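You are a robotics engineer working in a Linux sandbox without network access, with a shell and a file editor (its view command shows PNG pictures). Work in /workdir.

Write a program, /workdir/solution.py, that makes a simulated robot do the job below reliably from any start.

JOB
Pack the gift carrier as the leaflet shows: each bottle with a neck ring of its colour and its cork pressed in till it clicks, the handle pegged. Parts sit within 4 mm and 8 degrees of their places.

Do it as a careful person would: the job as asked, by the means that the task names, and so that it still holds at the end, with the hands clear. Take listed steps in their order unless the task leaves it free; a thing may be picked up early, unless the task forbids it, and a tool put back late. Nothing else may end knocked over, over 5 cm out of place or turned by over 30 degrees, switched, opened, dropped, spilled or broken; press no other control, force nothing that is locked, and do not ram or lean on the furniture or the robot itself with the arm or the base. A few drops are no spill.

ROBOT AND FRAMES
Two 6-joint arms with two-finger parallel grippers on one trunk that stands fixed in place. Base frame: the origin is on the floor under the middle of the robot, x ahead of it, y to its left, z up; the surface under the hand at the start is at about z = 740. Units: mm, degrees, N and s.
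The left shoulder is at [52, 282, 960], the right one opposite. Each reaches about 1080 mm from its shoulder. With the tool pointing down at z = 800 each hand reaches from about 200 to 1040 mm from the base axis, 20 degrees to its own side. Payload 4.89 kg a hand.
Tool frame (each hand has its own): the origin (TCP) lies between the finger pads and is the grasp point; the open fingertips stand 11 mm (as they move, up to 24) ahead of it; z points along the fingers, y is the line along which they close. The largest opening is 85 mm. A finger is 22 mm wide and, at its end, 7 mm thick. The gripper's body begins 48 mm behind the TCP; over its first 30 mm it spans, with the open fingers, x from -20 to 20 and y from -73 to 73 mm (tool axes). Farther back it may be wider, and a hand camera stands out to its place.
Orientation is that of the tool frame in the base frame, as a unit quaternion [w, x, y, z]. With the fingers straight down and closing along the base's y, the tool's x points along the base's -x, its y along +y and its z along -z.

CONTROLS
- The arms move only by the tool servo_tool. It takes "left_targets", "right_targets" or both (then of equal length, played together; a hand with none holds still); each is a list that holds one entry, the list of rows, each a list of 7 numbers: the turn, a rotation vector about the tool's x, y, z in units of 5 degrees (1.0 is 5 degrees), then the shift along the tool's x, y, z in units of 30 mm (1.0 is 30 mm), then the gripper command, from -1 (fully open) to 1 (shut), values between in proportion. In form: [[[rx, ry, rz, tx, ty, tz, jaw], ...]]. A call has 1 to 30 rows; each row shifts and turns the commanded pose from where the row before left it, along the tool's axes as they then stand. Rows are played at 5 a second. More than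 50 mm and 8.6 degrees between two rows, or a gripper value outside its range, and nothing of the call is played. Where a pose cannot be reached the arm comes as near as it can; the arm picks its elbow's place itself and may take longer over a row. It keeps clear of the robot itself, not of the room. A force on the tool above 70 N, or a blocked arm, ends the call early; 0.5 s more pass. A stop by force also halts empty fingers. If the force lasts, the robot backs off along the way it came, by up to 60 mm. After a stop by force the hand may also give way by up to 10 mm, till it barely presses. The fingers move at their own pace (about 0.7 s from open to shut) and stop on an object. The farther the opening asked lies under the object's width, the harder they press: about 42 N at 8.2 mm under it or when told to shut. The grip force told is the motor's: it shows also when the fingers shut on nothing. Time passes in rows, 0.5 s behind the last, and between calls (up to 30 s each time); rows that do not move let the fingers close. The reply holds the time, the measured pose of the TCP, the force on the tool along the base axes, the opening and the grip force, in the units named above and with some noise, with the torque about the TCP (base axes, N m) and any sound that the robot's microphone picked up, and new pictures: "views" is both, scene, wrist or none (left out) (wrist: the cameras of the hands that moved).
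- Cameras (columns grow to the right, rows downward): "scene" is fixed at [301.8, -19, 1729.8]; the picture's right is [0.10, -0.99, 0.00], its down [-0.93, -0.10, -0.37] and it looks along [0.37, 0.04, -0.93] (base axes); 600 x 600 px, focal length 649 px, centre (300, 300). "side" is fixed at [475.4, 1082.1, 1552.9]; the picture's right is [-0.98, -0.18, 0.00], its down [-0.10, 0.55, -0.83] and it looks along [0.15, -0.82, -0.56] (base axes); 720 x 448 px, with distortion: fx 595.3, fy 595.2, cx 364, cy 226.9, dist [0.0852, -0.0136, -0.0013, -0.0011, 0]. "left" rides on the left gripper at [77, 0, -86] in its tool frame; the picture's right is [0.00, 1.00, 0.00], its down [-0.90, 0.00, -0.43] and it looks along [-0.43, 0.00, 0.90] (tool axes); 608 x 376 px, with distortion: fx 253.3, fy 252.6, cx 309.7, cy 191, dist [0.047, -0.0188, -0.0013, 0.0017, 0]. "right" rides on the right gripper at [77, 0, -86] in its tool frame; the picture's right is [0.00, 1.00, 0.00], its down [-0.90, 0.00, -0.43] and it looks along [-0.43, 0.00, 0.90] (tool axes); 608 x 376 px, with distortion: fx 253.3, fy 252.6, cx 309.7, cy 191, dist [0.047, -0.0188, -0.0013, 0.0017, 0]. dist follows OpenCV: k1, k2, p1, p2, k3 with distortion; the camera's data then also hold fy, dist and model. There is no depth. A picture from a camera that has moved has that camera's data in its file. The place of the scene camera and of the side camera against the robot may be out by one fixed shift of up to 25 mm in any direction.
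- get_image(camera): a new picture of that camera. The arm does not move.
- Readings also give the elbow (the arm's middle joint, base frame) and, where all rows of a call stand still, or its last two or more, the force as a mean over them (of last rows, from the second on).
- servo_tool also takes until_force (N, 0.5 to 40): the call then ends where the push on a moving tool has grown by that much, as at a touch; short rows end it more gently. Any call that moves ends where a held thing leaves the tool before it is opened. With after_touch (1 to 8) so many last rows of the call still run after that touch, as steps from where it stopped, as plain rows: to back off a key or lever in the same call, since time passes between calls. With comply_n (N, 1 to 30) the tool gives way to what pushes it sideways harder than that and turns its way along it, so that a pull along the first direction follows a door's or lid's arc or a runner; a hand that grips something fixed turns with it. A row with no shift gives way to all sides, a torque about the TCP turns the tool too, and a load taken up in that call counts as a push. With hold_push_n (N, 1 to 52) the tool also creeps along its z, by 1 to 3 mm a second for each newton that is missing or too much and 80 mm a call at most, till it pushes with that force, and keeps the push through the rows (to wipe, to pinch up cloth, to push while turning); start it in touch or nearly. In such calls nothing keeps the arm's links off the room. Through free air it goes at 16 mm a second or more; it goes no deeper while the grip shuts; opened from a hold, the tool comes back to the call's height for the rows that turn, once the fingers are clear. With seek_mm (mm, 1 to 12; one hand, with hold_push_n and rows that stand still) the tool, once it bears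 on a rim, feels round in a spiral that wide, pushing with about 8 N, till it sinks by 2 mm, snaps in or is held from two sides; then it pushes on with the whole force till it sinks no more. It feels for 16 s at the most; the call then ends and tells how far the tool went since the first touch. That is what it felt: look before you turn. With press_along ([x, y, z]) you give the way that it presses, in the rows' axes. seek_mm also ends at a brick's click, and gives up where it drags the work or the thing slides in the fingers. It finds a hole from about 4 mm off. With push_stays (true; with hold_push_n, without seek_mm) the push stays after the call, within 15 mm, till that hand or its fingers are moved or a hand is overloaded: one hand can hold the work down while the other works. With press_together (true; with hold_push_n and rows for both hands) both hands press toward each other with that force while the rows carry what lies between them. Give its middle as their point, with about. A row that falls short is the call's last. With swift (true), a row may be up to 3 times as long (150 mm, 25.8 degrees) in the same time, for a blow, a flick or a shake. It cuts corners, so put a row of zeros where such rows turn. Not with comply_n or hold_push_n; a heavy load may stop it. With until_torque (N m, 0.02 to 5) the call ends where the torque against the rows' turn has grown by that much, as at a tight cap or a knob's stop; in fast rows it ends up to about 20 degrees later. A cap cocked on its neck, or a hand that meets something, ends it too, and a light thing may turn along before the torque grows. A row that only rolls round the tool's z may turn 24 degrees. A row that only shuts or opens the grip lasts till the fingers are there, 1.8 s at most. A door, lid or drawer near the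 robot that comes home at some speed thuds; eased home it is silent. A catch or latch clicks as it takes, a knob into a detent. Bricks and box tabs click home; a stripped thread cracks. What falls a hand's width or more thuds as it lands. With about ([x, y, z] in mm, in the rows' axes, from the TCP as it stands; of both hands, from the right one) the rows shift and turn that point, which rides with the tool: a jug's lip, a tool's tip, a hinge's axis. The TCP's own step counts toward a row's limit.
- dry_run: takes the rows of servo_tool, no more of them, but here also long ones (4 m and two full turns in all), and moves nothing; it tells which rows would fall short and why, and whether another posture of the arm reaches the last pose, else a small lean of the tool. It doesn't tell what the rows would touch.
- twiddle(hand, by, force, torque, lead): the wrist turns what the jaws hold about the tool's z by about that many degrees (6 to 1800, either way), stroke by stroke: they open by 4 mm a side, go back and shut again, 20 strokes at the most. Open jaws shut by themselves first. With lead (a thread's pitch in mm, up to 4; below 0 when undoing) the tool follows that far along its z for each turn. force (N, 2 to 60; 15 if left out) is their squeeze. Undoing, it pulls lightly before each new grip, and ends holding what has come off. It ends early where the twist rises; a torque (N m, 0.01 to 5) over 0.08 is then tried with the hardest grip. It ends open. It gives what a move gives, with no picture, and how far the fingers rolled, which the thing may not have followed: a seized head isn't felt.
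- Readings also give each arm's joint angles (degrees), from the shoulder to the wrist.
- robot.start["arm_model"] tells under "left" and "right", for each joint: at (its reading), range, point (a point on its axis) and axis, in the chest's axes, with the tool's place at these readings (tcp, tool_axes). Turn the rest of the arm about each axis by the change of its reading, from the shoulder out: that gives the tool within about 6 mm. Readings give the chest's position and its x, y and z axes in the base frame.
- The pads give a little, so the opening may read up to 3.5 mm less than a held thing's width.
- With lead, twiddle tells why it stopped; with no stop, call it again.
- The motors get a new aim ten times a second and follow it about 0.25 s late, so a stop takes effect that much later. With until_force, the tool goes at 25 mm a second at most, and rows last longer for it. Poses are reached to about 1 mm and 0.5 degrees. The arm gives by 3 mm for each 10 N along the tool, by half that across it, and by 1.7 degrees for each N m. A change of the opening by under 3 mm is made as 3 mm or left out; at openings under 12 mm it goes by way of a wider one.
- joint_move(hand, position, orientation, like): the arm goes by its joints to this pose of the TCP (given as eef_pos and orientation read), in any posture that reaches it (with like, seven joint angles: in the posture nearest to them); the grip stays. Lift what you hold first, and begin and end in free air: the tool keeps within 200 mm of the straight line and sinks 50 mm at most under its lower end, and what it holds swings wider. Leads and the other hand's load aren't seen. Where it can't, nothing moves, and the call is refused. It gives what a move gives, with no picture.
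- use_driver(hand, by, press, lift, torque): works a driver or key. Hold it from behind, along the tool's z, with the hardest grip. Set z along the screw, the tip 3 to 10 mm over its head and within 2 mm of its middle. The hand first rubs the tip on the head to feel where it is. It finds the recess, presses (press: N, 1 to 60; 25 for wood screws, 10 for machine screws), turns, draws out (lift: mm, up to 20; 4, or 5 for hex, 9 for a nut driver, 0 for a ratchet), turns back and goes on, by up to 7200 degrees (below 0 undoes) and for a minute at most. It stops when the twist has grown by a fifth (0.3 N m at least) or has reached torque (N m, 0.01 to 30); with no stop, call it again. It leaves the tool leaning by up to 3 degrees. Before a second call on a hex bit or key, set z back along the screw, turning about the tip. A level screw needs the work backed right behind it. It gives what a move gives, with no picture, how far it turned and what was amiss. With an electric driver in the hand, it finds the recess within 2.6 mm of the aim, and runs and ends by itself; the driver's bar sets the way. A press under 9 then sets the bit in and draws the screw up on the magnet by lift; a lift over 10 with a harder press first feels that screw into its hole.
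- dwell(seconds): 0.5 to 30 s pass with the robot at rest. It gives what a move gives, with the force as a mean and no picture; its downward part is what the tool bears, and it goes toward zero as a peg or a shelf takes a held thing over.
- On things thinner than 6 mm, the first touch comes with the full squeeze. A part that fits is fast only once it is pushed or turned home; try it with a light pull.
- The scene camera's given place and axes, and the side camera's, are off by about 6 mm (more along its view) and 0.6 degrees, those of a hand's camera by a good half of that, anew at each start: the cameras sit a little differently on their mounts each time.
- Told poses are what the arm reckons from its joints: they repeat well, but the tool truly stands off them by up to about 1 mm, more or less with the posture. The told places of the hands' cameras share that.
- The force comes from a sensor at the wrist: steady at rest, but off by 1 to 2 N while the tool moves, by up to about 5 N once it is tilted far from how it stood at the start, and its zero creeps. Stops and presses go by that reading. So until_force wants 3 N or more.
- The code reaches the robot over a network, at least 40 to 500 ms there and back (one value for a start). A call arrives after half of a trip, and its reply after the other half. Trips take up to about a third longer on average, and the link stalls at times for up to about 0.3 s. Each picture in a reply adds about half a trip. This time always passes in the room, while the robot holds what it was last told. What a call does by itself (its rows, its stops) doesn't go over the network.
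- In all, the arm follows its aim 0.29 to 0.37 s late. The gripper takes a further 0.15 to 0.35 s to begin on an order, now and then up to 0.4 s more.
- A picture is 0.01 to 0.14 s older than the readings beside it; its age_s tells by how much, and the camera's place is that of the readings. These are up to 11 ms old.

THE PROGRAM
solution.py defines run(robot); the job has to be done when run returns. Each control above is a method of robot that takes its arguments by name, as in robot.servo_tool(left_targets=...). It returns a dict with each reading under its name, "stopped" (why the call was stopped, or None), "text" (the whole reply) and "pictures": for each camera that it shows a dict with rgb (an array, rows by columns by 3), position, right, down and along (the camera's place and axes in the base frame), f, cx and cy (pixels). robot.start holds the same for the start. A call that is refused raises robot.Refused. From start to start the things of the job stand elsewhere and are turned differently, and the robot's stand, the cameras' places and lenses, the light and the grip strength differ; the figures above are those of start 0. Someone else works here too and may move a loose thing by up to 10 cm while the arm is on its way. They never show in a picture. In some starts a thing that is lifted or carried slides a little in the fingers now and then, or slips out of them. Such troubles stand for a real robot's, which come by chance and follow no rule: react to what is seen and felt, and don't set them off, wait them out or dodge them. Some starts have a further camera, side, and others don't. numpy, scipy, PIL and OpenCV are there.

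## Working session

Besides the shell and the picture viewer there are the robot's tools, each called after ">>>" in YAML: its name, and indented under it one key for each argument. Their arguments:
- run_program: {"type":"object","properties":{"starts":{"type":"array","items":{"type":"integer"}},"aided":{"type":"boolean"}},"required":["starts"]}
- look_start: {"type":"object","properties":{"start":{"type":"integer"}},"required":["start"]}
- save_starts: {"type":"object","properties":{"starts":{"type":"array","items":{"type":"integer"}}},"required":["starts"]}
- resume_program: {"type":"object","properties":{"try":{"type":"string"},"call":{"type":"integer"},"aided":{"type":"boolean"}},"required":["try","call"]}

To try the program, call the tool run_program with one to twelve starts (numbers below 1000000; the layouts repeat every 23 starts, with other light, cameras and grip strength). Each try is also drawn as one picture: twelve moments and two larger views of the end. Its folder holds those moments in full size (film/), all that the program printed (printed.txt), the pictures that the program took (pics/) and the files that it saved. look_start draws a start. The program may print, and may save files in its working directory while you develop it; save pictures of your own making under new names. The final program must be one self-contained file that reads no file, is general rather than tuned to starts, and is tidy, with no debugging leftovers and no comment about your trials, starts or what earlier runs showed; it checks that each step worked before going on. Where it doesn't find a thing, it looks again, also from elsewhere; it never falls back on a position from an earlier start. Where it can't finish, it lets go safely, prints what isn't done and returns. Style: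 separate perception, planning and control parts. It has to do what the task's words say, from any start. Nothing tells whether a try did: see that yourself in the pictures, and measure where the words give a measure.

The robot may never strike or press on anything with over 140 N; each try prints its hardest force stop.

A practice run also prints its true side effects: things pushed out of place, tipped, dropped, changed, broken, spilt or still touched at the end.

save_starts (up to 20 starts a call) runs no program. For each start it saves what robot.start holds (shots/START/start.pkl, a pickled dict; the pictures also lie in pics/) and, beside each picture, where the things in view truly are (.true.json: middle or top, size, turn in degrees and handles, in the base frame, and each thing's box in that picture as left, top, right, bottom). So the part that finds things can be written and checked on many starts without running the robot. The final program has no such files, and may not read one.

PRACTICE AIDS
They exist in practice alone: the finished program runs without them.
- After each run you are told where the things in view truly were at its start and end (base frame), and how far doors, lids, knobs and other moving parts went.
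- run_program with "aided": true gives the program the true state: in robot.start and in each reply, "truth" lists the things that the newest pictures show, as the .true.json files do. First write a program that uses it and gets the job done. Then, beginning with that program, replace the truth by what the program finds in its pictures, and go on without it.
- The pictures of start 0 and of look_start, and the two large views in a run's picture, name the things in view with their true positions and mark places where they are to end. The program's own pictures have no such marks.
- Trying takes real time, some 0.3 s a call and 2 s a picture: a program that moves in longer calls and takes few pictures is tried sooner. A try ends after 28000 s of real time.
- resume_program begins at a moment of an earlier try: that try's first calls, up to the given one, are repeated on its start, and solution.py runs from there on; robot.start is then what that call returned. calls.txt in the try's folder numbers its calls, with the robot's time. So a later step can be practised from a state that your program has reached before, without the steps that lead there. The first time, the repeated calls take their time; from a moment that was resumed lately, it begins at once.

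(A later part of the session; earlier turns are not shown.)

```bash
cd /workdir; cat src/c_perception.py | head -320
```

```text
# ======================================================================================
# Perception
# ======================================================================================

CAMERA_MOUNT = shift(77, 0, -86) @ turn("y", -25.5) @ turn("z", 90)

# Least warmth (log red over blue, against the table's) and range of hue (0 yellow to 1 red).
COLOURS = {"yellow": (0.5, -0.3, 0.34), "brass": (0.5, 0.05, 0.48), "light wood": (0.5, 0.27, 0.56),
           "dark wood": (0.36, 0.42, 0.76), "wood": (0.4, 0.27, 0.76), "red": (0.28, 0.72, 1.8),
           "paper": (0.17, -0.2, 1.0)}

# How far a pose may be off before it is fitted: shifts along and turns about x, y and z.
AT_REST = (1.5, 1.5, 0.3, 0.05, 0.05, 1.5)
ON_TABLE = (8, 8, 0.3, 0.05, 0.05, 8)
ON_TABLE_WIDE = (22, 22, 0.3, 0.05, 0.05, 16)
HELD = (0.6, 0.3, 0.3, 0.15, 0.3, 0.15)
SLID = (7, 0.3, 8, 0.15, 8, 0.15)
HELD_FROM_ASIDE = (2, 0.3, 2, 0.15, 0.7, 0.15)
SLID_FROM_ASIDE = (12, 0.3, 20, 0.15, 18, 0.15)
PLAY = {BOTTLE: (2, 2, 0.15, 0.2, 0.2, 0.1), RING: (2.5, 2.5, 0.5, 0.3, 0.3, 0.1), BAR: (8, 0.4, 0.3, 0.1, 0.1, 0.2)}
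LEAST_PLAY = (0.8, 0.8, 0.3, 0.3, 0.1, 0.3)


class Camera:
    """A hand camera: its lens, and its true place on the tool as far as it is known."""

    def __init__(self, picture):
        self.mount = CAMERA_MOUNT
        self.focal = np.array([picture["f"], picture.get("fy", picture["f"])], float)
        self.centre = np.array([picture["cx"], picture["cy"]], float) - 0.5
        self.size = picture["rgb"].shape[1::-1]
        matrix = np.array([[self.focal[0], 0, self.centre[0]], [0, self.focal[1], self.centre[1]], [0, 0, 1]])
        distortion = np.array(picture.get("dist", np.zeros(5)), float)
        self.maps = cv2.initUndistortRectifyMap(matrix, distortion, None, matrix, self.size, cv2.CV_32FC1)
        self.outside = np.any([(m < 1) | (m > size - 2) for m, size in zip(self.maps, self.size)], axis=0)

    def pixels(self, points):
        return points[..., :2] / np.maximum(points[..., 2:], 1.0) * self.focal + self.centre

    def silhouette(self, bodies, frame):
        """The pixels that these bodies cover when they have this pose in the camera's frame."""
        mask = np.zeros(self.size[::-1], np.uint8)
        for body in bodies:
            corners = apply(frame, body.corners)
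            front, back = corners[corners[:, 2] > 15], corners[corners[:, 2] <= 15]
            if len(front):
                way = back[None] - front[:, None]
                cuts = front[:, None] + way * (15 - front[:, None, 2:]) / way[..., 2:]
                outline = np.round(4 * self.pixels(np.vstack([front, cuts.reshape(-1, 3)]))).astype(np.int32)
                cv2.fillConvexPoly(mask, cv2.convexHull(outline), 1, shift=2)
        return mask > 0


def grown(mask, pixels):
    disc = cv2.getStructuringElement(cv2.MORPH_ELLIPSE, (2 * pixels + 1, 2 * pixels + 1))
    return cv2.dilate(mask.astype(np.uint8), disc) > 0


class View:
    """One picture of a hand camera, freed of distortion, with the tool's pose and opening."""

    def __init__(self, camera, rgb, tool, width):
        self.camera, self.tool, self.gripper = camera, tool, gripper_shape(round(min(width, 86.0), 1))
        straight = cv2.remap(rgb.astype(np.float32), *camera.maps, cv2.INTER_CUBIC, borderMode=cv2.BORDER_REPLICATE)
        self.image = cv2.GaussianBlur(straight, (0, 0), 0.7).clip(0)
        self.last_evidence = {}

    @property
    def pose(self):
        return self.tool @ self.camera.mount

    def project(self, points):
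        return self.camera.pixels(apply(inverse(self.pose), points))

    def silhouette(self, things):
        masks = [self.camera.silhouette(thing.kind.shape.bodies, inverse(self.pose) @ thing.pose) for thing in things]
        return np.any(masks, axis=0) if masks else np.zeros_like(self.camera.outside)

    @cached_property
    def blind(self):
        fingers = self.camera.silhouette(self.gripper.bodies, inverse(self.camera.mount))
        return grown(fingers, 4) | self.camera.outside

    def free(self, things):
        """The pixels that neither the fingers nor these things take up."""
        return ~(self.blind | grown(self.silhouette(things), 2))

    @cached_property
    def tones(self):
        """Warmth, hue and brightness of each pixel, measured against the table, which is the coolest large thing."""
        logs = np.log(self.image + 8)
        warmth = logs[..., 0] - logs[..., 2]
        table = ~self.blind & (warmth < np.percentile(warmth[~self.blind], 10) + 0.2)
        logs = logs - np.median(logs[table], axis=0)
        warmth = logs[..., 0] - logs[..., 2]
        return warmth, (logs[..., 0] - logs[..., 1]) / np.maximum(warmth, 0.1), logs[..., 1]

    def evidence(self, colour):
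        """Per pixel: 1 where it has this colour, -1 where it is bare table, a little below 0 elsewhere."""
        if colour not in self.last_evidence:
            warmth, hue, brightness = self.tones
            least, low, high = COLOURS[colour]
            match = np.clip((warmth - least) / 0.16 + 0.5, 0, 1) * (hue > low) * (hue < high)
            if colour == "paper":
                match = match * (brightness > -0.5) * (warmth < 0.75)
            bare = np.clip((0.28 - warmth) / 0.12, 0, 1)
            self.last_evidence = {colour: (match - (1 - match) * (0.3 + 0.7 * bare)).astype(np.float32)}
        return self.last_evidence[colour]

    def in_line(self, thing, others):
        """Those of the others that lie near the line of sight to the thing, before or behind it."""
        eye = self.pose[:3, 3]
        sight = unit(thing.middle - eye)
        return [other for other in others if other is not thing and np.linalg.norm(np.cross(other.middle - eye, sight))
                < other.kind.shape.radius + thing.kind.shape.radius + 8]

    def edges(self, thing, others):
        """The edge points of the thing that nothing hides, with their directions and their share of all."""
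        frame, eye = thing.pose, self.pose[:3, 3]
        points, directions = thing.kind.shape.edges(apply(inverse(frame), eye))
        points, directions = apply(frame, points), directions @ frame[:3, :3].T
        pixels = self.project(points)
        seen = np.all((pixels > 6) & (pixels < np.array(self.camera.size) - 7), axis=1)
        blockers = [(other.kind.shape, other.pose, -0.35) for other in self.in_line(thing, others)]
        for shape, place, margin in [(self.gripper, self.tool, 1.0)] + blockers:
            local = inverse(place)
            seen[seen] = ~shape.hides(apply(local, points[seen]), apply(local, eye), margin)
        return points[seen], directions[seen], seen.sum() / max(len(seen), 1)

    @cached_property
    def gradients(self):
        return [cv2.Sobel(self.image, -1, *order) / 8 for order in ((1, 0), (0, 1))]

    def contrast(self, pixels, along):
        """From 0 to 1: how clear an edge that runs along these directions the picture has at these pixels."""
        right, down = (cv2.remap(gradient, pixels.astype(np.float32), None, cv2.INTER_LINEAR)
                       for gradient in self.gradients)
        across, lengthwise = (np.linalg.norm(right * x[:, None] + down * y[:, None], axis=-1)
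                              for x, y in ((-along[:, 1], along[:, 0]), along.T))
        strength = (across - lengthwise).clip(0)
        return strength / (strength + 8)

    def match(self, points, directions, reach):
        """For edge points in the camera's frame: the nearest edge in the picture, its normal and its weight."""
        start = self.camera.pixels(points)
        along = self.camera.pixels(points + 0.5 * directions) - start
        long_enough, along = np.linalg.norm(along, axis=1) > 0.04, unit(along)
        normals = along[:, ::-1] * (-1, 1)
        steps = np.arange(-reach - 1, reach + 1.01, 0.25)
        profile = 0
        for beside in (-1, 0, 1):
            spots = ((start + beside * along)[:, None] + steps[:, None] * normals[:, None]).astype(np.float32)
            profile = profile + cv2.remap(self.image, spots, None, cv2.INTER_CUBIC, borderMode=cv2.BORDER_REPLICATE) / 3
        slope = np.linalg.norm(profile[:, 4:] - profile[:, :-4], axis=2)
        before, here, after, steps = slope[:, :-4], slope[:, 2:-2], slope[:, 4:], steps[4:-4]
        peaks = here * ((here >= slope[:, 1:-3]) & (here > slope[:, 3:-1]) & (here > 4))
        best = np.arange(len(points)), np.argmax(np.sqrt(peaks) * np.exp(-0.5 * (steps / reach) ** 2), axis=1)
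        bend = np.minimum(before[best] - 2 * here[best] + after[best], -1e-6)
        offsets = steps[best[1]] + np.clip(0.25 * (before[best] - after[best]) / bend, -0.3, 0.3)
        return start + offsets[:, None] * normals, normals, np.minimum(peaks[best] / 16, 1) * long_enough


# ---- Fitting models to the edges in pictures ----

@dataclass
class Sighting:
    """Edge points seen in a view. place(values) is their frame in the camera's; it depends on these unknowns."""
    view: View
    points: np.ndarray
    directions: np.ndarray
    place: object
    unknowns: list

    def match(self, values, reach):
        frame = self.place(values)
        self.targets, self.normals, self.weights = self.view.match(
            apply(frame, self.points), self.directions @ frame[:3, :3].T, reach)

    def pixels(self, values):
        return self.view.camera.pixels(apply(self.place(values), self.points))

    def errors(self, values):
        return ((self.pixels(values) - self.targets) * self.normals).sum(axis=1)

    def contrast(self, changes):
        """The contrast summed over the edge points, for each of these changes of their frame."""
        frame, camera, every = self.place(np.zeros(6)), self.view.camera, len(self.points) // 120 + 1
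        points, frames = self.points[::every], (frame @ changes).astype(np.float32)
        steps = camera.pixels(apply(frame, points + self.directions[::every])) - camera.pixels(apply(frame, points))
        pixels = camera.pixels(points.astype(np.float32) @ frames[:, :3, :3].swapaxes(1, 2) + frames[:, None, :3, 3])
        lengths = every * np.linalg.norm(steps, axis=1)
        return self.view.contrast(pixels, unit(steps).astype(np.float32)) @ lengths, lengths.sum()


def support(sightings, values):
    """How well the edge points lie on edges of the pictures, from 0 to 1."""
    shares = [np.zeros(3)]
    for sighting in sightings:
        sighting.match(values, 2.0)
        shares.append(sighting.weights * np.exp(-(sighting.errors(values) / 0.8) ** 2))
    return float(np.concatenate(shares).mean())


def adjust(sightings, sigmas, reaches, start=None):
    """Robust least squares over the unknowns; the edges are sought anew within each of the reaches (pixels)."""
    sigmas = np.asarray(sigmas, float)
    values = np.zeros(len(sigmas)) if start is None else np.array(start, float)
    for reach in reaches:
        slopes = []
        for sighting in sightings:
            sighting.match(values, reach)
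            errors = sighting.errors(values)
            trials = values + 0.01 * np.eye(len(values))[sighting.unknowns]
            slopes.append(np.stack([(sighting.errors(trial) - errors) / 0.01 for trial in trials], axis=1))
        for _ in range(3):
            normal, gradient = np.diag(sigmas ** -2), values / sigmas ** 2
            for sighting, slope in zip(sightings, slopes):
                errors = sighting.errors(values)
                weights = sighting.weights / (1 + (3 * errors / reach) ** 2) ** 2
                normal[np.ix_(sighting.unknowns, sighting.unknowns)] += slope.T @ (slope * weights[:, None])
                gradient[sighting.unknowns] += slope.T @ (weights * errors)
            values = values - np.linalg.solve(normal, gradient)
    return values


def scan(sightings, sigmas):
    """Tries a grid of shifts and turns within the sigmas. Returns the one that lays the points best on edges."""
    rates = np.max([[np.linalg.norm(sighting.pixels(trial) - sighting.pixels(0 * trial), axis=1).mean()
                     for trial in np.eye(6)] for sighting in sightings], axis=0) + 1e-3
    step = 0.7
    while np.prod(2 * (sigmas * rates // step) + 1) > 5000:
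        step *= 1.1
    trials = np.array(list(itertools.product(*[np.arange(-count, count + 1) for count in sigmas * rates // step])))
    trials *= step / rates
    changes = np.tile(np.eye(4), (len(trials), 1, 1))
    changes[:, :3, :3], changes[:, :3, 3] = Rotation.from_rotvec(trials[:, 3:], degrees=True).as_matrix(), trials[:, :3]
    contrasts, lengths = zip(*[sighting.contrast(changes) for sighting in sightings])
    return trials[np.argmax(sum(contrasts) / sum(lengths) - 0.02 * ((trials / sigmas) ** 2).sum(axis=1))]


def fit(group, views, others, sigmas, axes=None):
    """Moves the first thing of a group, which holds the others, onto its edges. Returns the support."""
    thing = group[0]
    pivot = pose(thing.middle) if axes is None else axes
    sightings = []
    for view, member in itertools.product(views, group):
        points, directions, _ = view.edges(member, others + group)
        if len(points) >= 4:
            sightings.append(Sighting(view, apply(inverse(pivot), points), directions @ pivot[:3, :3],
                                      lambda values, seen=inverse(view.pose) @ pivot: seen @ nudge(values), list(range(6))))
    if not sightings:
        return 0.0
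    values = adjust(sightings, sigmas, (2, 1.5, 1.5), scan(sightings, np.array(sigmas)))
    thing.put(pivot @ nudge(values) @ inverse(pivot) @ thing.pose, thing.holder)
    return support(sightings, values)


def finger_sighting(view, first):
    """The edges of the pads, for the six unknowns of the camera's mount from this one on."""
    shape, mount = view.gripper, view.camera.mount
    return Sighting(view, shape.points, shape.directions,
                    lambda values: inverse(mount @ nudge(values[first:first + 6])), list(range(first, first + 6)))


def seat_camera(views):
    """Finds roughly where a camera sits on its tool, from the fingers in its pictures."""
    sightings = [finger_sighting(view, 0) for view in views]
    starts = itertools.product(range(-8, 9, 2), range(-8, 9, 2), range(-12, 13, 4), [0], [0], [0])
    results = [adjust(sightings, (6, 6, 9, 0.01, 0.01, 0.01), (4, 2), start) for start in starts]
    camera = views[0].camera
    camera.mount = camera.mount @ nudge(max(results, key=lambda values: support(sightings, values)))


def calibrate(views, marks, things):
    """Refines the cameras' mounts and the poses of the marks, which are things on the table, all together."""
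    cameras = list(dict.fromkeys(view.camera for view in views))
    sigmas = [1.5, 1.5, 1.5, 0.5, 0.5, 0.5] * len(cameras) + list(ON_TABLE) * len(marks)
    sightings = []
    for view in views:
        own, jitter = 6 * cameras.index(view.camera), len(sigmas)
        sigmas += [0.4, 0.4, 0.4, 0.04, 0.04, 0.04]
        sightings.append(finger_sighting(view, own))
        for index, mark in enumerate(marks, len(cameras)):
            points, directions, _ = view.edges(mark, things)
            blocks = [slice(first, first + 6) for first in (own, jitter, 6 * index)]

            def place(values, eye=view.pose, middle=pose(mark.middle), blocks=blocks):
                return inverse(eye @ nudge(values[blocks[0]] + values[blocks[1]])) @ middle @ nudge(values[blocks[2]])

            if len(points) >= 20:
                unknowns = [i for block in blocks for i in range(block.start, block.stop)]
                sightings.append(Sighting(view, points - mark.middle, directions, place, unknowns))
    values = adjust(sightings, sigmas, (4, 3, 2, 1.5, 1.5)).reshape(-1, 6)
    for camera, change in zip(cameras, values):
        camera.mount = camera.mount @ nudge(change)
    for mark, change in zip(marks, values[len(cameras):]):
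        mark.put(pose(mark.middle) @ nudge(change) @ pose(-mark.middle) @ mark.pose)


# ---- Finding things by colour and outline ----

def coloured_bodies(kind):
    """The bodies that show the kind's colour: the shank of a cork does not."""
    return kind.shape.bodies[1:] if kind is CORK else kind.shape.bodies


def cross_sections(group, cell):
    """Level cuts through a group that stands at the origin, as (height, picture with rows along y)."""
    placed = [(body, member.pose) for member in group for body in coloured_bodies(member.kind)]
    corners = np.vstack([apply(frame, body.corners) for body, frame in placed])
    half = int(np.hypot(corners[:, 0], corners[:, 1]).max() / cell) + 6
    xs, ys = np.meshgrid(*[cell * np.arange(-half, half + 1)] * 2)
    low, high = corners[:, 2].min(), corners[:, 2].max()
    for share in (0.1, 0.9) if high - low < 15 else (0.05, 0.25, 0.55, 0.85):
        points = np.stack([xs, ys, np.full(xs.shape, low + share * (high - low))], axis=-1)
        distance = np.min([body.distance(apply(inverse(frame), points)) for body, frame in placed], axis=0)
        yield points[0, 0, 2], np.clip(0.5 - distance / cell, 0, 1).astype(np.float32)
```

```bash
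cd /workdir; cat src/c_perception.py | tail -n +321
```

```text
def level_grid(cell):
    """Points at table height over all the area that the hands can work in, in rows along y."""
    return np.stack(np.broadcast_arrays(*np.meshgrid(np.arange(150, 1250, cell), np.arange(-750, 750, cell)), TABLE), axis=-1)


def fused(views, pictures, masks, points):
    """What the pictures, one for each view, show at these points on average; only where the masks allow."""
    total = sum(cv2.remap(np.dstack([picture * mask, mask]).astype(np.float32),
                          view.project(points).astype(np.float32), None, cv2.INTER_LINEAR)
                for view, picture, mask in zip(views, pictures, masks))
    return total[..., 0] / (total[..., 1] + 0.3)


def table_top(views):
    """The room over the table, as a body: the hull of the largest bare patch."""
    points = level_grid(5.0)
    bare = fused(views, [view.tones[0] < 0.15 for view in views], [~view.blind for view in views], points) > 0.4
    labels = ndimage.label(ndimage.binary_opening(bare, iterations=2))[0]
    patch = points[labels == 1 + np.argmax(np.bincount(labels[bare], minlength=2)[1:])]
    outline = patch[ConvexHull(patch[:, :2]).vertices]
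    return Convex(np.vstack([outline - 500 * UP, outline + 500 * UP]))


def likely_poses(group, views, known, table, count):
    """The poses on the table at which the group's cross sections match the colours seen best."""
    thing, rest = group[0], group[0].pose
    radius = thing.kind.shape.radius
    cell = 2.0 if thing.kind.is_small else 2.5 if radius < 150 else 6.0
    points, layers = level_grid(cell), []
    pictures, masks = [view.evidence(thing.colour) for view in views], [view.free(known) for view in views]
    for height, section in cross_sections(group, cell):
        band = cv2.dilate(section, cv2.getStructuringElement(cv2.MORPH_ELLIPSE, (9, 9))) - section
        layers.append((fused(views, pictures, masks, points + height * UP),
                       section / section.sum() - 0.5 * band / band.sum()))
    best, best_yaw = np.full(points.shape[:2], -np.inf), np.zeros(points.shape[:2])
    for yaw in thing.kind.yaws(rest, np.clip(300 / radius, 4, 20)):
        score = 0
        for seen, kernel in layers:
            spin = cv2.getRotationMatrix2D(((len(kernel) - 1) / 2,) * 2, -yaw, 1)
            score = score + cv2.filter2D(seen, -1, cv2.warpAffine(kernel, spin, kernel.shape),
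                                         borderType=cv2.BORDER_CONSTANT) / len(layers)
        best_yaw[score > best] = yaw
        best = np.maximum(best, score)
    peaks = (best == ndimage.maximum_filter(best, int(radius / cell) | 1)) & (best > 0.1)
    peaks[peaks] = table.distance(points[peaks]) < -15 - radius / 4
    order = np.argsort(-best[peaks])[:count]
    return [pose(point) @ turn("z", yaw) @ rest for point, yaw in zip(points[peaks][order], best_yaw[peaks][order])]


def agreement(group, views, others):
    """How well the group's outline fits its colour in the pictures (0 to 1), and in how many it shows."""
    total, seen = 0.0, 0.0
    for view in views:
        inside = np.any([view.camera.silhouette(coloured_bodies(member.kind), inverse(view.pose) @ member.pose)
                         for member in group], axis=0)
        if inside.any():
            free = view.free([other for other in view.in_line(group[0], others) if other not in group])
            band = grown(inside, 5) & ~grown(view.silhouette(group), 1) & free
            evidence = view.evidence(group[0].colour)
            share = (inside & free).sum() / inside.sum()
            if share > 0.2 and band.any():
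                total += share * ((evidence[inside & free].mean() + 1) / 2 - evidence[band].clip(0).mean())
                seen += share
    return total / max(seen, 1e-6), seen


@dataclass
class Finding:
    """A fitted pose: the support that its edges have, how well its colour agrees, and in how many views it shows."""
    pose: np.ndarray
    edges: float
    colour: float
    seen: float

    @property
    def merit(self):
        return self.colour + 0.6 * self.edges if self.seen else 1.7 * self.edges


# ---- The scene ----

INVENTORY = [(LEAFLET, 1), (CARRIER, 1), (BOARD, 1), (RACK, 1), (BOTTLE, 2), (BAR, 1), (RING, 2), (CORK, 4), (PEG, 2)]
LEAST_AGREEMENT, LEAST_SUPPORT, SURE_MERIT = 0.42, 0.42, 1.0
LEAST_GAIN, SURE_GAIN = 0.15, 0.3


class Scene:
    """All the things of the job, and the means to find them and to keep their poses true.

    shunned holds arms and tool poses with which steps have failed.
    """

    def __init__(self):
        self.inventory = [Thing(kind, colour) for kind, count in INVENTORY for colour in kind.colours
                          for _ in range(count)]
        self.carrier, self.rack, self.table, self.shunned = self.of(CARRIER)[0], self.of(RACK)[0], None, []
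        self.inventory += [Thing(kind, "dark wood", seat, self.rack)
                           for kind, seat in zip((LOWER_DIVIDER, UPPER_DIVIDER), RACK_SEATS)]

    @property
    def things(self):
        return [thing for thing in self.inventory if thing.is_found]

    @property
    def missing(self):
        return [thing for thing in self.inventory if thing.seat is None]

    def of(self, kind):
        return [thing for thing in self.inventory if thing.kind is kind]

    def without(self, *left_out):
        return [thing for thing in self.things if thing not in left_out]

    def group(self, thing):
        """The thing with the dividers that stand in it."""
        return [thing] + [other for other in self.inventory if other.holder is thing is self.rack]

    def forget(self, thing):
        thing.last_pose, thing.seat, thing.holder, thing.is_home = thing.pose, None, None, False

    def try_pose(self, thing, frame, views, sigmas):
        """Fits a thing on the table from this pose on. Returns the outcome."""
        thing.put(frame)
        if thing.kind.is_round and abs(frame[2, 2]) > 0.9:
            sigmas = sigmas[:5] + (0.05,)
        edges = fit(self.group(thing), views, self.things, sigmas)
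        return Finding(thing.pose, edges, *agreement(self.group(thing), views, self.things))

    def best_pose(self, thing, frame, views):
        """The best fit on the table near this pose; in doubt it seeks wider, and tries how else the thing can lie."""
        findings = [self.try_pose(thing, frame, views, ON_TABLE)]
        if findings[0].merit < SURE_MERIT:
            findings.append(self.try_pose(thing, frame, views, ON_TABLE_WIDE))
        best = max(findings, key=lambda finding: finding.merit)
        if thing.kind is BOARD:
            findings.append(self.try_pose(thing, best.pose @ turn("z", 180), views, ON_TABLE))
        elif thing.kind in (CORK, PEG) and best.colour > 0.25:
            findings += self.other_rests(thing, best, views)
        return max(findings, key=lambda finding: finding.merit + 0.07 * (abs(finding.pose[2, 2] - frame[2, 2]) < 0.1))

    def other_rests(self, thing, found, views):
        """Fits of a cork or peg that rests otherwise than found. One view can't tell on which end it stands."""
        is_standing, is_single = abs(found.pose[2, 2]) > 0.9, len(views) == 1
        rests = thing.kind.rests
        if is_standing and (found.colour > 0.7 if is_single else found.edges > 0.6):
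            rests = [rest for rest in rests if not is_single and rest[2, 2] * found.pose[2, 2] < -0.9]
        spot = shift(*apply(found.pose, thing.kind.shape.middle)[:2], TABLE) @ turn("z", heading(found.pose[:3, 1]) - 90)
        near = sorted(views, key=lambda view: np.linalg.norm(view.pose[:3, 3] - spot[:3, 3]))[:4]
        rough = [self.try_pose(thing, spot @ turn("z", yaw) @ rest, near, ON_TABLE[:5] + (16,))
                 for rest in rests for yaw in thing.kind.yaws(rest, 30)]
        return [self.try_pose(thing, finding.pose, views, ON_TABLE)
                for finding in sorted(rough, key=lambda finding: -finding.merit)[:3]]

    def search(self, views, wanted):
        """Looks in the views for these things, in their order."""
        for _, alike in itertools.groupby(wanted, lambda thing: (thing.kind, thing.colour)):
            alike, known, frames = list(alike), self.things, []
            first = alike[0]
            for rest in first.kind.rests:
                if abs(rest[2, 2]) > 0.9 or not first.kind.is_small:
                    first.put(rest)
                    frames += [frame for frame in likely_poses(self.group(first), views, known, self.table, len(alike) + 1)
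                               if not first.kind.is_small or all(separation(frame, other)[0] > 30 for other in frames)]
            findings = [self.best_pose(first, frame, views) for frame in frames]
            first.seat = None
            for finding in sorted(findings, key=lambda finding: -finding.merit):
                if alike:
                    alike[0].put(finding.pose)
                    colour, seen = agreement(self.group(alike[0]), views, self.things)
                    if colour > LEAST_AGREEMENT and seen > 0.7:
                        alike.pop(0).turn_as_before()
                    else:
                        alike[0].seat = None

    def first_survey(self, views):
        """Calibrates the cameras on the fingers, the carrier and the board, and finds everything else."""
        for camera in dict.fromkeys(view.camera for view in views):
            seat_camera([view for view in views if view.camera is camera][:2])
        self.table = table_top(views)
        self.search(views, [thing for thing in self.missing if thing.kind in (LEAFLET, CARRIER, BOARD)])
        marks = [thing for thing in self.things if thing.kind in (CARRIER, BOARD)]
        for _ in range(2):
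            calibrate(views, marks, self.things)
        self.search(views, self.missing)

    def tell_dividers_apart(self, views):
        """Decides which of the dividers in the rack has its slot upward."""
        dividers, merits = self.group(self.rack)[1:], []
        for seats in (RACK_SEATS, RACK_SEATS[::-1]):
            for divider, seat in zip(dividers, seats):
                divider.seat = seat
            edges = sum(fit([divider], views, self.things, (1.5, 1.5, 0.15, 0.3, 0.3, 0.5)) for divider in dividers)
            merits.append((edges, [divider.seat for divider in dividers]))
        for divider, seat in zip(dividers, max(merits, key=lambda merit: merit[0])[1]):
            divider.seat = seat

    def shows(self, thing, view):
        """Whether enough of the thing lies open to the view to tell where it is."""
        points, _, share = view.edges(thing, self.things)
        return share > 0.3 or thing is self.carrier and len(points) > 80

    def locate(self, thing, view):
        """Fits a thing that stands on the table anew. Returns whether it is still there."""
        thing.last_pose = thing.pose
        if not self.shows(thing, view):
            return True
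        unmoved = self.try_pose(thing, thing.last_pose, [view], AT_REST)
        finding, least = self.best_pose(thing, thing.last_pose, [view]), LEAST_AGREEMENT
        if finding.merit < unmoved.merit + 0.04:
            finding, least = unmoved, LEAST_AGREEMENT / 2
        is_there = finding.edges > LEAST_SUPPORT or finding.colour > least and thing is not self.carrier
        thing.put(finding.pose if is_there else thing.last_pose)
        return is_there

    def refit(self, thing, view):
        """Fits a thing anew, after what it sits in. Returns whether that which stands on the table is still there."""
        if thing.holder is None:
            return self.locate(thing, view)
        is_there = self.refit(thing.holder, view)
        if is_there and self.shows(thing, view):
            self.fit_in_seat(thing, view)
        return is_there

    def fit_in_seat(self, thing, view):
        play = LEAST_PLAY if thing.kind is BAR and thing.is_home else PLAY.get(thing.kind, LEAST_PLAY)
        return fit([thing], [view], self.things, play, thing.pose @ pose(thing.kind.shape.middle))

    def is_astray(self, thing, view):
        """Whether the view shows plainly that the thing is not in its seat."""
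        return view.edges(thing, self.things)[2] > 0.6 and self.fit_in_seat(thing, view) < 0.17

    def review(self, view):
        """Forgets the place of each thing on the table that this view shows to be gone."""
        for thing in self.things:
            if thing.holder is None and thing.kind is not LEAFLET:
                colour, seen = agreement(self.group(thing), [view], self.things)
                near = np.linalg.norm(thing.middle - view.pose[:3, 3]) < 420
                if near and seen > 0.8 and colour < 0.2 and not self.locate(thing, view):
                    self.forget(thing)

    def fit_in_hand(self, thing, view):
        """Finds how a thing sits between the fingers. Returns whether it seems to have slid.

        A change of size alone is no proof of that, since a dim rim makes a thing look smaller.
        """
        if not self.shows(thing, view):
            return False
        pads = view.tool @ shift(z=finger_tip(thing.width) - 6)
        steady = fit([thing], [view], self.things, HELD, pads)
        seat, before = thing.seat, apply(thing.pose, thing.kind.shape.corners)
        gain = fit([thing], [view], self.things, SLID, pads) - steady
        across = np.cross(apply(thing.pose, thing.kind.shape.corners) - before, unit(before - view.pose[:3, 3]))
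        gain *= np.linalg.norm(across, axis=1).max() > 1.8
        if gain < SURE_GAIN:
            thing.seat = seat
        return gain > (LEAST_GAIN if thing.tries < 2 else SURE_GAIN)

    def fit_from_both_hands(self, thing, views):
        """The same with a view of the other hand too, which shows the plane that a thing can slide in."""
        hand, seat, before = thing.holder, thing.seat, apply(thing.pose, thing.kind.shape.corners)
        others = self.things + [Thing(Kind("hand", gripper_shape(round(hand.width, 1)), ()), "black", hand.pose)]
        pads = hand.pose @ shift(z=finger_tip(thing.width) - 6)
        steady, _, _, slid = (fit([thing], views, others, sigmas, pads)
                              for sigmas in (HELD_FROM_ASIDE, SLID_FROM_ASIDE, SLID, HELD_FROM_ASIDE))
        way = np.linalg.norm(apply(thing.pose, thing.kind.shape.corners) - before, axis=1).max()
        if slid > max(steady + (-0.03 if way > 3 else 0.08), 0.3):
            return True
        thing.seat = seat
        return False
```

```bash
cd /workdir; cat dev/debug.py; ls runs | tail -12; for s in 67 75 77 60; do echo == $s; grep -n -i "setback\|giving" runs/021_start$s/printed.txt | head -20; done
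```

```text
# ---- debug wrapper (not part of the solution) ----
import pickle,sys,traceback,time as _time,builtins
np.set_printoptions(precision=1,suppress=True,linewidth=200)
LOG=[]; JOB=[]; NCALL=[0]; LINES=[]; SHORT=[]; LAST=[None]; MAXSET=9
def say(*a): LINES.append(' '.join(str(x) for x in a))
def print(*a,**k):
    say('>>>',*a)
    if a[0].startswith(('The carrier is','Not packed')): return
    SHORT.append(f'[{NCALL[0]-2}] '+' '.join(str(x) for x in a).replace('Setback: the ',''))
    if len(SHORT)>MAXSET: raise RuntimeError('too many setbacks')
def six(T): return np.concatenate([T[:3,3],rotation_vector(T)])
def snap():
    if not JOB: return None
    sc=JOB[0].scene
    return [(None if t.seat is None else t.seat.copy(), None if t.holder is None else t.holder.name if isinstance(t.holder,Hand) else sc.inventory.index(t.holder)) for t in sc.inventory]
def _wrap(cls,name,after=None,before=None):
    if not hasattr(cls,name): return
    f=getattr(cls,name)
    def g(self,*a,**k):
        c=before(self,*a,**k) if before else None
        r=f(self,*a,**k)
        if after: after(self,r,c,*a,**k)
        return r
    setattr(cls,name,g)
_wrap(Job,'__init__',lambda s,r,c,*a:JOB.append(s))
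def _read(s,r,c,reply):
    NCALL[0]+=1; s.torque=np.array(reply[s.name+'_ft_torque']); s.reply=LAST[0]=reply
    extra=[l for l in reply['text'].split('\n') if not l.startswith(('left','right','time_s','chest','stopped in row'))]
    st=reply['stopped']
    if NCALL[0]>2 and ((st and 'as was asked' not in st) or any(w in reply['text'].lower() for w in ('sound','click','thud','heard'))): say('      !',NCALL[0]-2,st and st[:150],'|',' '.join(extra)[:300],[k for k in reply if not k.startswith(('left','right','chest'))] if 'KEYS' in globals() else '')
_wrap(Hand,'read',_read)
def _look(s,v,c):
    v.index=len(LOG); v.truth=s.reply.get('truth')
    LOG.append(dict(hand=s.name,pic=s.picture,tool=v.tool,width=s.width,mount=s.camera.mount.copy(),state=snap(),call=NCALL[0]-2,truth=v.truth,poses={n:h.pose for n,h in JOB[0].hands.items()}))
_wrap(Hand,'look',_look)
def _err(t,v):
    if not v.truth or not t.is_found: return ''
    key={'handle bar':'bar','slot-up divider':'divider','slot-down divider':'divider'}.get(t.kind.name,t.kind.name)
    U=[u for u in v.truth if key in u['name'] and (key!='bottle' or 'carrier' not in u['name'])]
    if not U: return ''
    u=min(U,key=lambda u:np.linalg.norm(u['centre']-t.middle)); d=t.middle-u['centre']
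    return '' if np.linalg.norm(d)>40 else f'ERR{d} tilt {u["tilt"]}/{np.degrees(np.arccos(min(1,abs(t.pose[2,2])))):.1f}'
_wrap(Hand,'feel',lambda s,r,c,T,*a,**k:say('    feel',NCALL[0]-2,'HIT' if r else 'free',s.pose[:3,3]-T[:3,3],'F',s.force,'M',(s.torque*1000).round().astype(int)))
_wrap(Hand,'set_opening',lambda s,r,c,*a,**k:say('    open',round(s.opening),s.width,'grip',s.reply[s.name+'_finger_force'],'F',s.force) if s.opening==0 else None)
def _delta(t,c): 
    P=t.pose; return np.concatenate([t.middle-apply(c,t.kind.shape.middle),rotation_vector(P@inverse(c))])
FITS=[]; _fit=fit
def fit(group,views,others,sigmas,axes=None):
    r=_fit(group,views,others,sigmas,axes); FITS.append((r,group[0].seat.copy())); return r
FOUND=[]
_wrap(Scene,'best_pose',lambda s,r,c,*a:FOUND.append(r))
def _refit(s,r,c,t,v):
    q=('e%.2f c%.2f'%(FOUND[-1].edges,FOUND[-1].colour) if len(FOUND)>c[2] else 'unseen') if t.holder is None else ('e%.2f'%FITS[-1][0] if len(FITS)>c[1] and np.allclose(FITS[-1][1],t.seat) else 'unseen')
    say(f'    v{v.index} {t.kind.name} {"ok" if r else "GONE"}',_delta(t,c[0]),q,_err(t,v))
_wrap(Scene,'refit',_refit,lambda s,t,*a,**k:(t.pose.copy(),len(FITS),len(FOUND)))
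def _inhand(s,r,c,t,v):
    if len(FITS)==c[1]: return say(f'    v{v.index} hand unseen')
    say(f'    v{v.index} hand','SLID' if r else '',six(t.seat@inverse(c[0])),'e%.2f alt %.2f'%(FITS[-2][0],FITS[-1][0]),six(FITS[-1][1]@inverse(c[0]))[[0,2,4]],'w',t.holder.width,'F',t.holder.force,_err(t,v))
_wrap(Scene,'fit_in_hand',_inhand,lambda s,t,*a,**k:(t.seat.copy(),len(FITS)))
def _aside(s,r,c,t,v):
    v=v[0]
    say(f'    v{v.index} aside','SLID' if r else '',' '.join('e%.2f %s'%(e,six(st@inverse(c[0]))[[0,2,4]]) for e,st in (FITS[-4],FITS[-1])),_err(t,v))
_wrap(Scene,'fit_from_both_hands',_aside,lambda s,t,*a,**k:(t.seat.copy(),len(FITS)))
_wrap(Scene,'search',lambda s,r,c,views,*a:say('  search',len(views),[(str(t),np.round(t.middle).tolist(),round(t.pose[2,2],1)) if t.is_found else str(t) for t in c] if len(c)<4 else s.missing and [str(t) for t in s.missing]),lambda s,*a:s.missing)
_wrap(Hand,'push',lambda s,r,c,*a:say('    push','BLOCKED' if r else 'ok','F',s.force,'M',(s.torque*1000).round().astype(int)))
_wrap(Hand,'press_down',lambda s,r,c,*a:say('    press',r,s.heard,'F',s.force))
_wrap(Job,'press_in',None,lambda s,t:say(f'PRESS call {NCALL[0]-2}'))
_wrap(Job,'centre',lambda s,r,c,t:say('  centred',six(t.seat)),lambda s,t:say(f'CENTRE call {NCALL[0]-2}'))
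def _tl(T): return '%+.0f/%.0f'%(np.degrees(np.arcsin(T[2,0])),heading(-T[:3,0]))
_wrap(Job,'take',None,lambda s,t,l:say(f'TAKE {t} {t.pose[:3,3]} call {NCALL[0]-2} t{LAST[0]["time_s"]:.0f} {l.hand} c{l.cost:.1f} {_tl(t.pose@l.take)}>{_tl(l.end.pose@l.leave)} tip',apply(l.leave,[0,0,finger_tip(l.width)])))
_wrap(Job,'leave',None,lambda s,t,l:say(f'  LEAVE {l.end.pose[:3,3]} on {l.end.holder} call {NCALL[0]-2}'))
_wrap(Job,'release',None,lambda s,t,st:say('  reached',six(inverse(st.present_way()[-1])@t.pose),'F',t.holder.force))
_run=run
def run(robot):
    try: _run(robot)
    except Exception as e: say(traceback.format_exc()); SHORT.append(repr(e)[:200])
    open('log.txt','w').write('\n'.join(LINES)+'\n')
    builtins.print(' '.join(SHORT)[:500], '| packed', sum(is_packed(t) for t in JOB[0].scene.inventory),'home',sum(t.is_home for t in JOB[0].scene.inventory))
    pickle.dump((LOG,snap()),open('log.pkl','wb'))
019_start0
020_start0
021_start60
021_start62
021_start64
021_start65
021_start67
021_start68
021_start69
021_start75
021_start77
021_start80
== 67
1:[342] left hand falls short of its goal. [350] left hand falls short of its goal. [358] left hand falls short of its goal. [367] left hand falls short of its goal. [377] right hand falls short of its goal. [385] right hand falls short of its goal. [394] right hand falls short of its goal. [404] left hand falls short of its goal. [413] right hand falls short of its goal. [422] left hand falls short of its goal. RuntimeError('too many setbacks') | packed 12 home 11
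== 75
1:[372] right hand falls short of its goal. [380] right hand falls short of its goal. [389] right hand falls short of its goal. [398] left hand falls short of its goal. [407] left hand falls short of its goal. [417] right hand falls short of its goal. [426] right hand falls short of its goal. [436] left hand falls short of its goal. [445] left hand falls short of its goal. [455] cork has not clicked. RuntimeError('too many setbacks') | packed 13 home 12
== 77
1:[200] fingers missed the red ring. [331] right hand falls short of its goal. [339] right hand falls short of its goal. [348] right hand falls short of its goal. [358] cork has not clicked. [369] cork has not clicked. [378] left hand falls short of its goal. [386] left hand falls short of its goal. [395] left hand falls short of its goal. [406] right hand falls short of its goal. RuntimeError('too many setbacks') | packed 11 home 10
== 60
```

```bash
cd /workdir; for s in 67 75 77; do echo == $s; grep -n -m1 -B22 -A22 "falls short" runs/021_start$s/log.txt | cut -c1-220; done
```

```text
== 67
204-    feel 321 free [-0.3 -0.5  0.2] F [-0.9 -0.7  1.3] M [  90 -110   10]
205-    open 0 23.9 grip 36.4 F [-1.1 -0.8  1.5]
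206-  LEAVE [792.3  57.1 853.8] on red bottle call 323
207-    v77 hand  [ 0.1  0.  -0.1 -0.  -0.   0. ] e0.69 alt 0.77 [ 1.2 -0.7 -1.5] w 23.9 F [-1.5 -0.8  0.5] 
208-    v77 carrier ok [-0.3 -0.   0.1 -0.   0.  -0.1] e0.80 c0.96 ERR[ 0.1 -0.2 -0.2] tilt 0/0.1
209-    v77 bottle ok [-0.1 -0.1  0.1 -0.  -0.  -0.1] e0.70 ERR[-0.7 -0.  -0.2] tilt 0/0.1
210-    feel 328 free [ 0.5 -0.3 -0.2] F [-1.1 -0.8  1.8] M [ 100 -160    0]
211-    v78 hand  [ 0.1  0.  -0.  -0.  -0.   0. ] e0.68 alt 0.73 [ 1.1 -0.8 -1.1] w 23.9 F [-1.1 -0.7  1.7] 
212-    v78 carrier ok [ 0.3 -0.3 -0.   0.   0.   0. ] e0.78 c0.96 ERR[ 0.4 -0.5 -0.2] tilt 0/0.1
213-    v78 bottle ok [ 0.3  0.3 -0.  -0.   0.   0. ] e0.43 ERR[-0.4  0.3 -0.2] tilt 0/0.1
214-    feel 331 HIT [-0.2 -0.3  5.1] F [-0.5 -0.7  2.1] M [100 -60  10]
215-  reached [-0.4  0.1  2.1  0.  -0.   0.1] F [-0.5 -0.7  2.1]
216-    v79 carrier ok [-0.1  0.  -0.  -0.   0.  -0. ] e0.79 c0.96 ERR[ 0.3 -0.4 -0.3] tilt 0/0.1
217-    v79 bottle ok [-0.1  0.1 -0.  -0.   0.  -0. ] unseen ERR[-0.5  0.4 -0.2] tilt 0/0.0
218-    v79 cork ok [ 0.  -0.8  0.1 -0.   0.  -0. ] e0.64 
219-PRESS call 334
220-    open 0 0.0 grip 26.3 F [-0.7 -0.9 -0.1]
221-    v80 carrier ok [-0.2  0.2 -0.1 -0.   0.  -0.2] e0.85 c0.96 ERR[ 0.1 -0.2 -0.3] tilt 0/0.1
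222-    v80 bottle ok [-0.2  0.4 -0.1 -0.   0.  -0.2] unseen ERR[-0.7  0.7 -0.3] tilt 0/0.0
223-    v80 cork ok [ 0.3  0.7 -0.  -0.   0.  -0.2] e0.59 
224-    feel 341 HIT [ 0.  -0.1 23.7] F [-0.3 -0.9  4.2] M [170  50   0]
225-      ! 342 None | heard: snap 
226:>>> Setback: the left hand falls short of its goal.
227-PRESS call 342
228-    open 0 0.0 grip 27.2 F [-4.8 -0.4 42.3]
229-    v81 carrier ok [ 0.3  0.  -0.  -0.   0.   0. ] e0.91 c0.97 ERR[-0.6 -0.2 -0.4] tilt 0/0.1
230-    v81 bottle ok [ 0.3  0.  -0.  -0.   0.   0. ] unseen ERR[-0.5  0.7 -0.3] tilt 0/0.0
231-    v81 cork ok [ 0.6  0.2 -0.  -0.   0.   0. ] e0.60 
232-    feel 349 HIT [ 0.6 -0.  22.5] F [-1.2 -0.3  3.5] M [130 -50   0]
233->>> Setback: the left hand falls short of its goal.
234-PRESS call 350
235-    open 0 0.0 grip 26.7 F [-4.4  1.5 42. ]
236-    v82 carrier ok [-0.   0.1  0.1  0.  -0.   0.2] e0.85 c0.88 ERR[-0.6 -0.1 -0.3] tilt 0/0.1
237-    v82 bottle ok [ 0.   0.   0.1  0.  -0.   0.2] unseen ERR[-1.4  1.7 -0.2] tilt 0/0.0
238-    v82 cork ok [ 0.4  0.2  0.1  0.  -0.   0.2] e0.71 
239-    feel 357 HIT [ 1.  -0.5 22.8] F [-1.2 -1.   3.1] M [210 -80   0]
240->>> Setback: the left hand falls short of its goal.
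241-PRESS call 358
242-    open 0 0.0 grip 26.7 F [-5.5  0.9 42.3]
243-    v83 carrier ok [-0.  -0.2  0.   0.  -0.  -0. ] e0.79 c0.96 ERR[-0.7 -0.3 -0.2] tilt 0/0.1
244-    v83 bottle ok [-0.  -0.2  0.   0.  -0.  -0. ] unseen ERR[-2.5  1.5 -0.2] tilt 0/0.0
245-    v83 cork ok [ 0.6 -1.3  0.1  0.   0.  -0. ] e0.67 
246-    feel 366 HIT [ 1.  -0.9 22.5] F [-1.3 -1.5  3.9] M [260 -80  10]
247->>> Setback: the left hand falls short of its goal.
248-PRESS call 367
== 75
230-    feel 350 free [0.8 1.2 0.4] F [-1.1  0.  -0.5] M [  10 -170   20]
231-    open 0 23.7 grip 43.7 F [-1.1  0.1 -0.5]
232-  LEAVE [820.3 -17.4 853.3] on yellow bottle call 352
233-    v83 hand  [ 0.  -0.  -0.1 -0.  -0.  -0. ] e0.78 alt 0.80 [ 0.5 -0.5 -0.4] w 23.7 F [-0.2  0.2  0.5] ERR[ 0.3 -0.3 -0.4] tilt 0/0.5
234-    v83 carrier ok [ 0.7 -0.1  0.1  0.  -0.   0.1] e0.76 c0.96 ERR[ 0.3 -0.2 -0.6] tilt 0/0.1
235-    v83 bottle ok [ 0.6 -0.2  0.1  0.  -0.   0.1] e0.48 ERR[-0.   0.5 -0.6] tilt 0/0.1
236-    feel 358 free [0.1 0.7 0.3] F [0.7 0.3 0.9] M [-80  80  10]
237-    v84 hand  [ 0.1  0.  -0.  -0.  -0.  -0. ] e0.78 alt 0.81 [ 0.8 -0.7 -0.9] w 23.7 F [0.6 0.4 0.7] ERR[ 0.2  0.2 -0.1] tilt 0/0.5
238-    v84 carrier ok [ 0.2  0.   0.2  0.  -0.  -0.1] e0.76 c0.89 ERR[ 0.5 -0.2 -0.3] tilt 0/0.1
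239-    v84 bottle ok [ 0.3 -0.2  0.2  0.  -0.  -0.1] e0.35 ERR[ 0.3  0.2 -0.3] tilt 0/0.1
240-    feel 361 HIT [0.1 0.8 5.3] F [0.3 0.5 1.4] M [-140   40  -10]
241-  reached [-0.8  0.3  2.3  0.3  0.1 -0. ] F [0.3 0.5 1.4]
242-    v85 carrier ok [-0.4  0.1  0.2  0.  -0.   0. ] e0.72 c0.94 ERR[ 0.2 -0.1 -0.1] tilt 0/0.1
243-    v85 bottle ok [-0.3  0.1  0.2  0.  -0.   0. ] unseen ERR[-0.   0.3 -0.1] tilt 0/0.1
244-    v85 cork ok [-0.8 -0.3  0.2  0.  -0.   0. ] e0.52 ERR[-0.2 -0.4 -2.1] tilt 0/0.1
245-PRESS call 364
246-    open 0 0.0 grip 35.1 F [ 0.5  0.4 -0.4]
247-    v86 carrier ok [ 0.1  0.   0.1  0.  -0.   0. ] e0.81 c0.91 ERR[ 0.3 -0.1 -0.1] tilt 0/0.1
248-    v86 bottle ok [ 0.1  0.   0.1  0.  -0.   0. ] unseen ERR[ 0.1  0.3 -0.1] tilt 0/0.1
249-    v86 cork ok [ 0.   0.1  0.1  0.  -0.   0. ] e0.69 ERR[-0.2 -0.4 -2.1] tilt 0/0.2
250-    feel 371 HIT [ 1.   0.7 24.5] F [-0.2 -0.3  2.5] M [-10  60   0]
251-      ! 372 None | heard: snap 
252:>>> Setback: the right hand falls short of its goal.
253-PRESS call 372
254-    open 0 0.0 grip 34.1 F [-0.6 -2.  41.1]
255-    v87 carrier ok [ 0.2  0.1 -0.1  0.  -0.  -0.1] e0.81 c0.91 ERR[ 0.4 -0.  -0.1] tilt 0/0.1
256-    v87 bottle ok [ 0.1  0.  -0.1  0.  -0.  -0.1] unseen ERR[ 0.2 -0.6 -0.1] tilt 0/0.2
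257-    v87 cork ok [ 0.5  0.4 -0.1  0.   0.  -0.1] e0.64 ERR[ 0.3 -0.  -1.1] tilt 0/0.2
258-    feel 379 HIT [ 0.8  0.4 23.3] F [0.1 0.  3.1] M [-70 100   0]
259->>> Setback: the right hand falls short of its goal.
260-PRESS call 380
261-    open 0 0.0 grip 34.8 F [-1.4 -1.5 38.8]
262-    v88 carrier ok [-0.1 -0.2  0.1 -0.  -0.   0.1] e0.86 c0.92 ERR[ 0.4 -0.2 -0. ] tilt 0/0.1
263-    v88 bottle ok [-0.  -0.2  0.1 -0.  -0.   0.1] unseen ERR[-0.8 -0.8 -0. ] tilt 0/0.1
264-    v88 cork ok [ 0.9  0.5  0.3 -0.   0.   0.1] e0.74 ERR[ 0.2  0.5 -0.9] tilt 0/0.1
265-    feel 388 HIT [ 1.2  0.4 23.1] F [-0.5 -0.6  2.6] M [30 10  0]
266->>> Setback: the right hand falls short of its goal.
267-PRESS call 389
268-    open 0 0.0 grip 31.7 F [ 0.4 -0.   0.3]
269-    v89 carrier ok [-0.2  0.3 -0.2 -0.   0.   0.3] e0.61 c0.00 ERR[ 0.2  0.1 -0.2] tilt 0/0.1
270-    v89 bottle ok [-0.   0.4 -0.2 -0.   0.   0.3] unseen ERR[-0.8 -1.4 -0.2] tilt 0/0.1
271-    v89 cork ok [ 0.   0.3 -0.2 -0.   0.   0.3] e0.73 ERR[ 0.2 -0.2 -1.1] tilt 0/0.1
272-    feel 397 HIT [ 0.8 -0.4 22.8] F [ 0.  -0.4  2.6] M [-20  60  30]
273->>> Setback: the left hand falls short of its goal.
274-PRESS call 398
== 77
184-    feel 308 free [-0.  -0.2  0.1] F [ 0.5  0.2 -1.2] M [10 70 30]
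185-    open 0 23.5 grip 37.6 F [ 0.5  0.2 -1.1]
186-  LEAVE [776.7 -17.8 854.2] on red bottle call 310
187-    v76 hand  [ 0.1  0.1 -0.   0.  -0.   0. ] e0.84 alt 0.86 [ 0.7 -0.4 -1. ] w 23.5 F [-0.  -0.4 -0.7] ERR[ 0.2 -0.1  0.1] tilt 0/0.3
188-    v76 carrier ok [-0.1  0.1 -0.  -0.   0.   0.1] e0.72 c0.00 ERR[-0.1 -0.4  0.1] tilt 0/0.1
189-    v76 bottle ok [ 0.1 -0.  -0.  -0.   0.   0.1] e0.65 ERR[-0.1  0.1  0.2] tilt 0/0.1
190-    feel 317 free [-0.6 -0.6 -0.1] F [-0.2 -0.3 -0.6] M [  0 -10   0]
191-    v77 hand  [ 0.1  0.  -0.  -0.  -0.   0. ] e0.76 alt 0.78 [ 0.8 -0.6 -1. ] w 23.5 F [ 0.3 -0.3 -0.7] ERR[ 0.3 -0.5 -0.8] tilt 0/0.3
192-    v77 carrier ok [ 0.1 -0.3  0.  -0.   0.  -0.2] e0.73 c0.00 ERR[ 0.  -0.7  0.2] tilt 0/0.1
193-    v77 bottle ok [ 0.1  0.1  0.   0.   0.  -0.2] e0.57 ERR[0.  0.2 0.2] tilt 0/0.1
194-    feel 320 HIT [-0.1  0.   4.6] F [0.  0.  0.5] M [-30  30   0]
195-  reached [ 0.  -0.1  1.6 -0.  -0.1 -0.1] F [0.  0.  0.5]
196-    v78 carrier ok [ 0.1  0.3  0.  -0.   0.   0. ] e0.74 c0.00 ERR[ 0.2 -0.4  0.2] tilt 0/0.1
197-    v78 bottle ok [ 0.2  0.3  0.  -0.   0.   0. ] unseen ERR[0.2 0.5 0.3] tilt 0/0.1
198-    v78 cork ok [-0.   0.7  0.1 -0.   0.   0. ] e0.58 ERR[-0.1  1.  -1.7] tilt 0/0.1
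199-PRESS call 323
200-    open 0 0.0 grip 26.7 F [-0.1 -0.4 -1. ]
201-    v79 carrier ok [-0.2 -0.3 -0.2  0.   0.  -0. ] e0.84 c0.95 ERR[-0.1 -0.6 -0. ] tilt 0/0.1
202-    v79 bottle ok [-0.2 -0.3 -0.2  0.   0.  -0. ] unseen ERR[-0.   0.2  0. ] tilt 0/0.1
203-    v79 cork ok [ 0.7 -0.6 -0.2  0.   0.  -0. ] e0.58 ERR[ 0.5  0.4 -1.9] tilt 0/0.1
204-    feel 330 HIT [ 0.6  0.5 23.9] F [ 0.2 -0.5  2.9] M [60 10  0]
205-      ! 331 None | heard: snap 
206:>>> Setback: the right hand falls short of its goal.
207-PRESS call 331
208-    open 0 0.0 grip 27.9 F [-2.5 -1.8 40.5]
209-    v80 carrier ok [-0.1  0.   0.  -0.  -0.   0.1] e0.75 c0.00 ERR[-0.1 -0.6  0. ] tilt 0/0.1
210-    v80 bottle ok [-0.  -0.   0.  -0.  -0.   0.1] unseen ERR[-0.1  0.2  0.1] tilt 0/0.1
211-    v80 cork ok [-0.1 -0.2  0.  -0.  -0.   0.1] e0.63 ERR[ 0.4  0.2 -0.8] tilt 0/0.1
212-    feel 338 HIT [ 0.8  0.8 23. ] F [ 0.2 -0.6  1.2] M [70 60 10]
213->>> Setback: the right hand falls short of its goal.
214-PRESS call 339
215-    open 0 0.0 grip 28.1 F [-3.  -1.5 39.7]
216-    v81 carrier ok [ 0.4 -0.3 -0.1 -0.   0.  -0.1] e0.68 c0.96 ERR[ 0.3 -0.9 -0.1] tilt 0/0.1
217-    v81 bottle ok [ 0.3 -0.3 -0.1 -0.   0.  -0.1] unseen ERR[-0.7 -1.1 -0.1] tilt 0/0.1
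218-    v81 cork ok [ 0.4 -0.4 -0.1 -0.   0.  -0.1] e0.62 ERR[-0.2 -1.2 -0.9] tilt 0/0.1
219-    feel 347 HIT [ 0.1  0.4 22.9] F [1.2 0.4 2.7] M [-10  40  20]
220->>> Setback: the right hand falls short of its goal.
221-PRESS call 348
222-    open 0 0.0 grip 28.0 F [-2.4 -1.4 40.7]
223-    v82 carrier ok [-0.2  0.4 -0.1  0.   0.  -0. ] e0.86 c0.95 ERR[ 0.1 -0.5 -0.2] tilt 0/0.1
224-    v82 bottle ok [-0.2  0.4 -0.1  0.   0.  -0. ] unseen ERR[-0.9 -0.7 -0.1] tilt 0/0.1
225-    v82 cork ok [ 0.5  1.1 -0.  -0.   0.  -0. ] e0.63 ERR[ 0.3 -0.1 -1. ] tilt 0/0.1
226-    feel 355 HIT [ 1.   0.1 23. ] F [0.5 0.1 0.6] M [-50 -10   0]
227-    feel 356 HIT [ 0.9  0.1 22.9] F [0.9 0.1 3.6] M [-10  10  10]
228-    press False  F [-1.6 -1.1 40.6]
```

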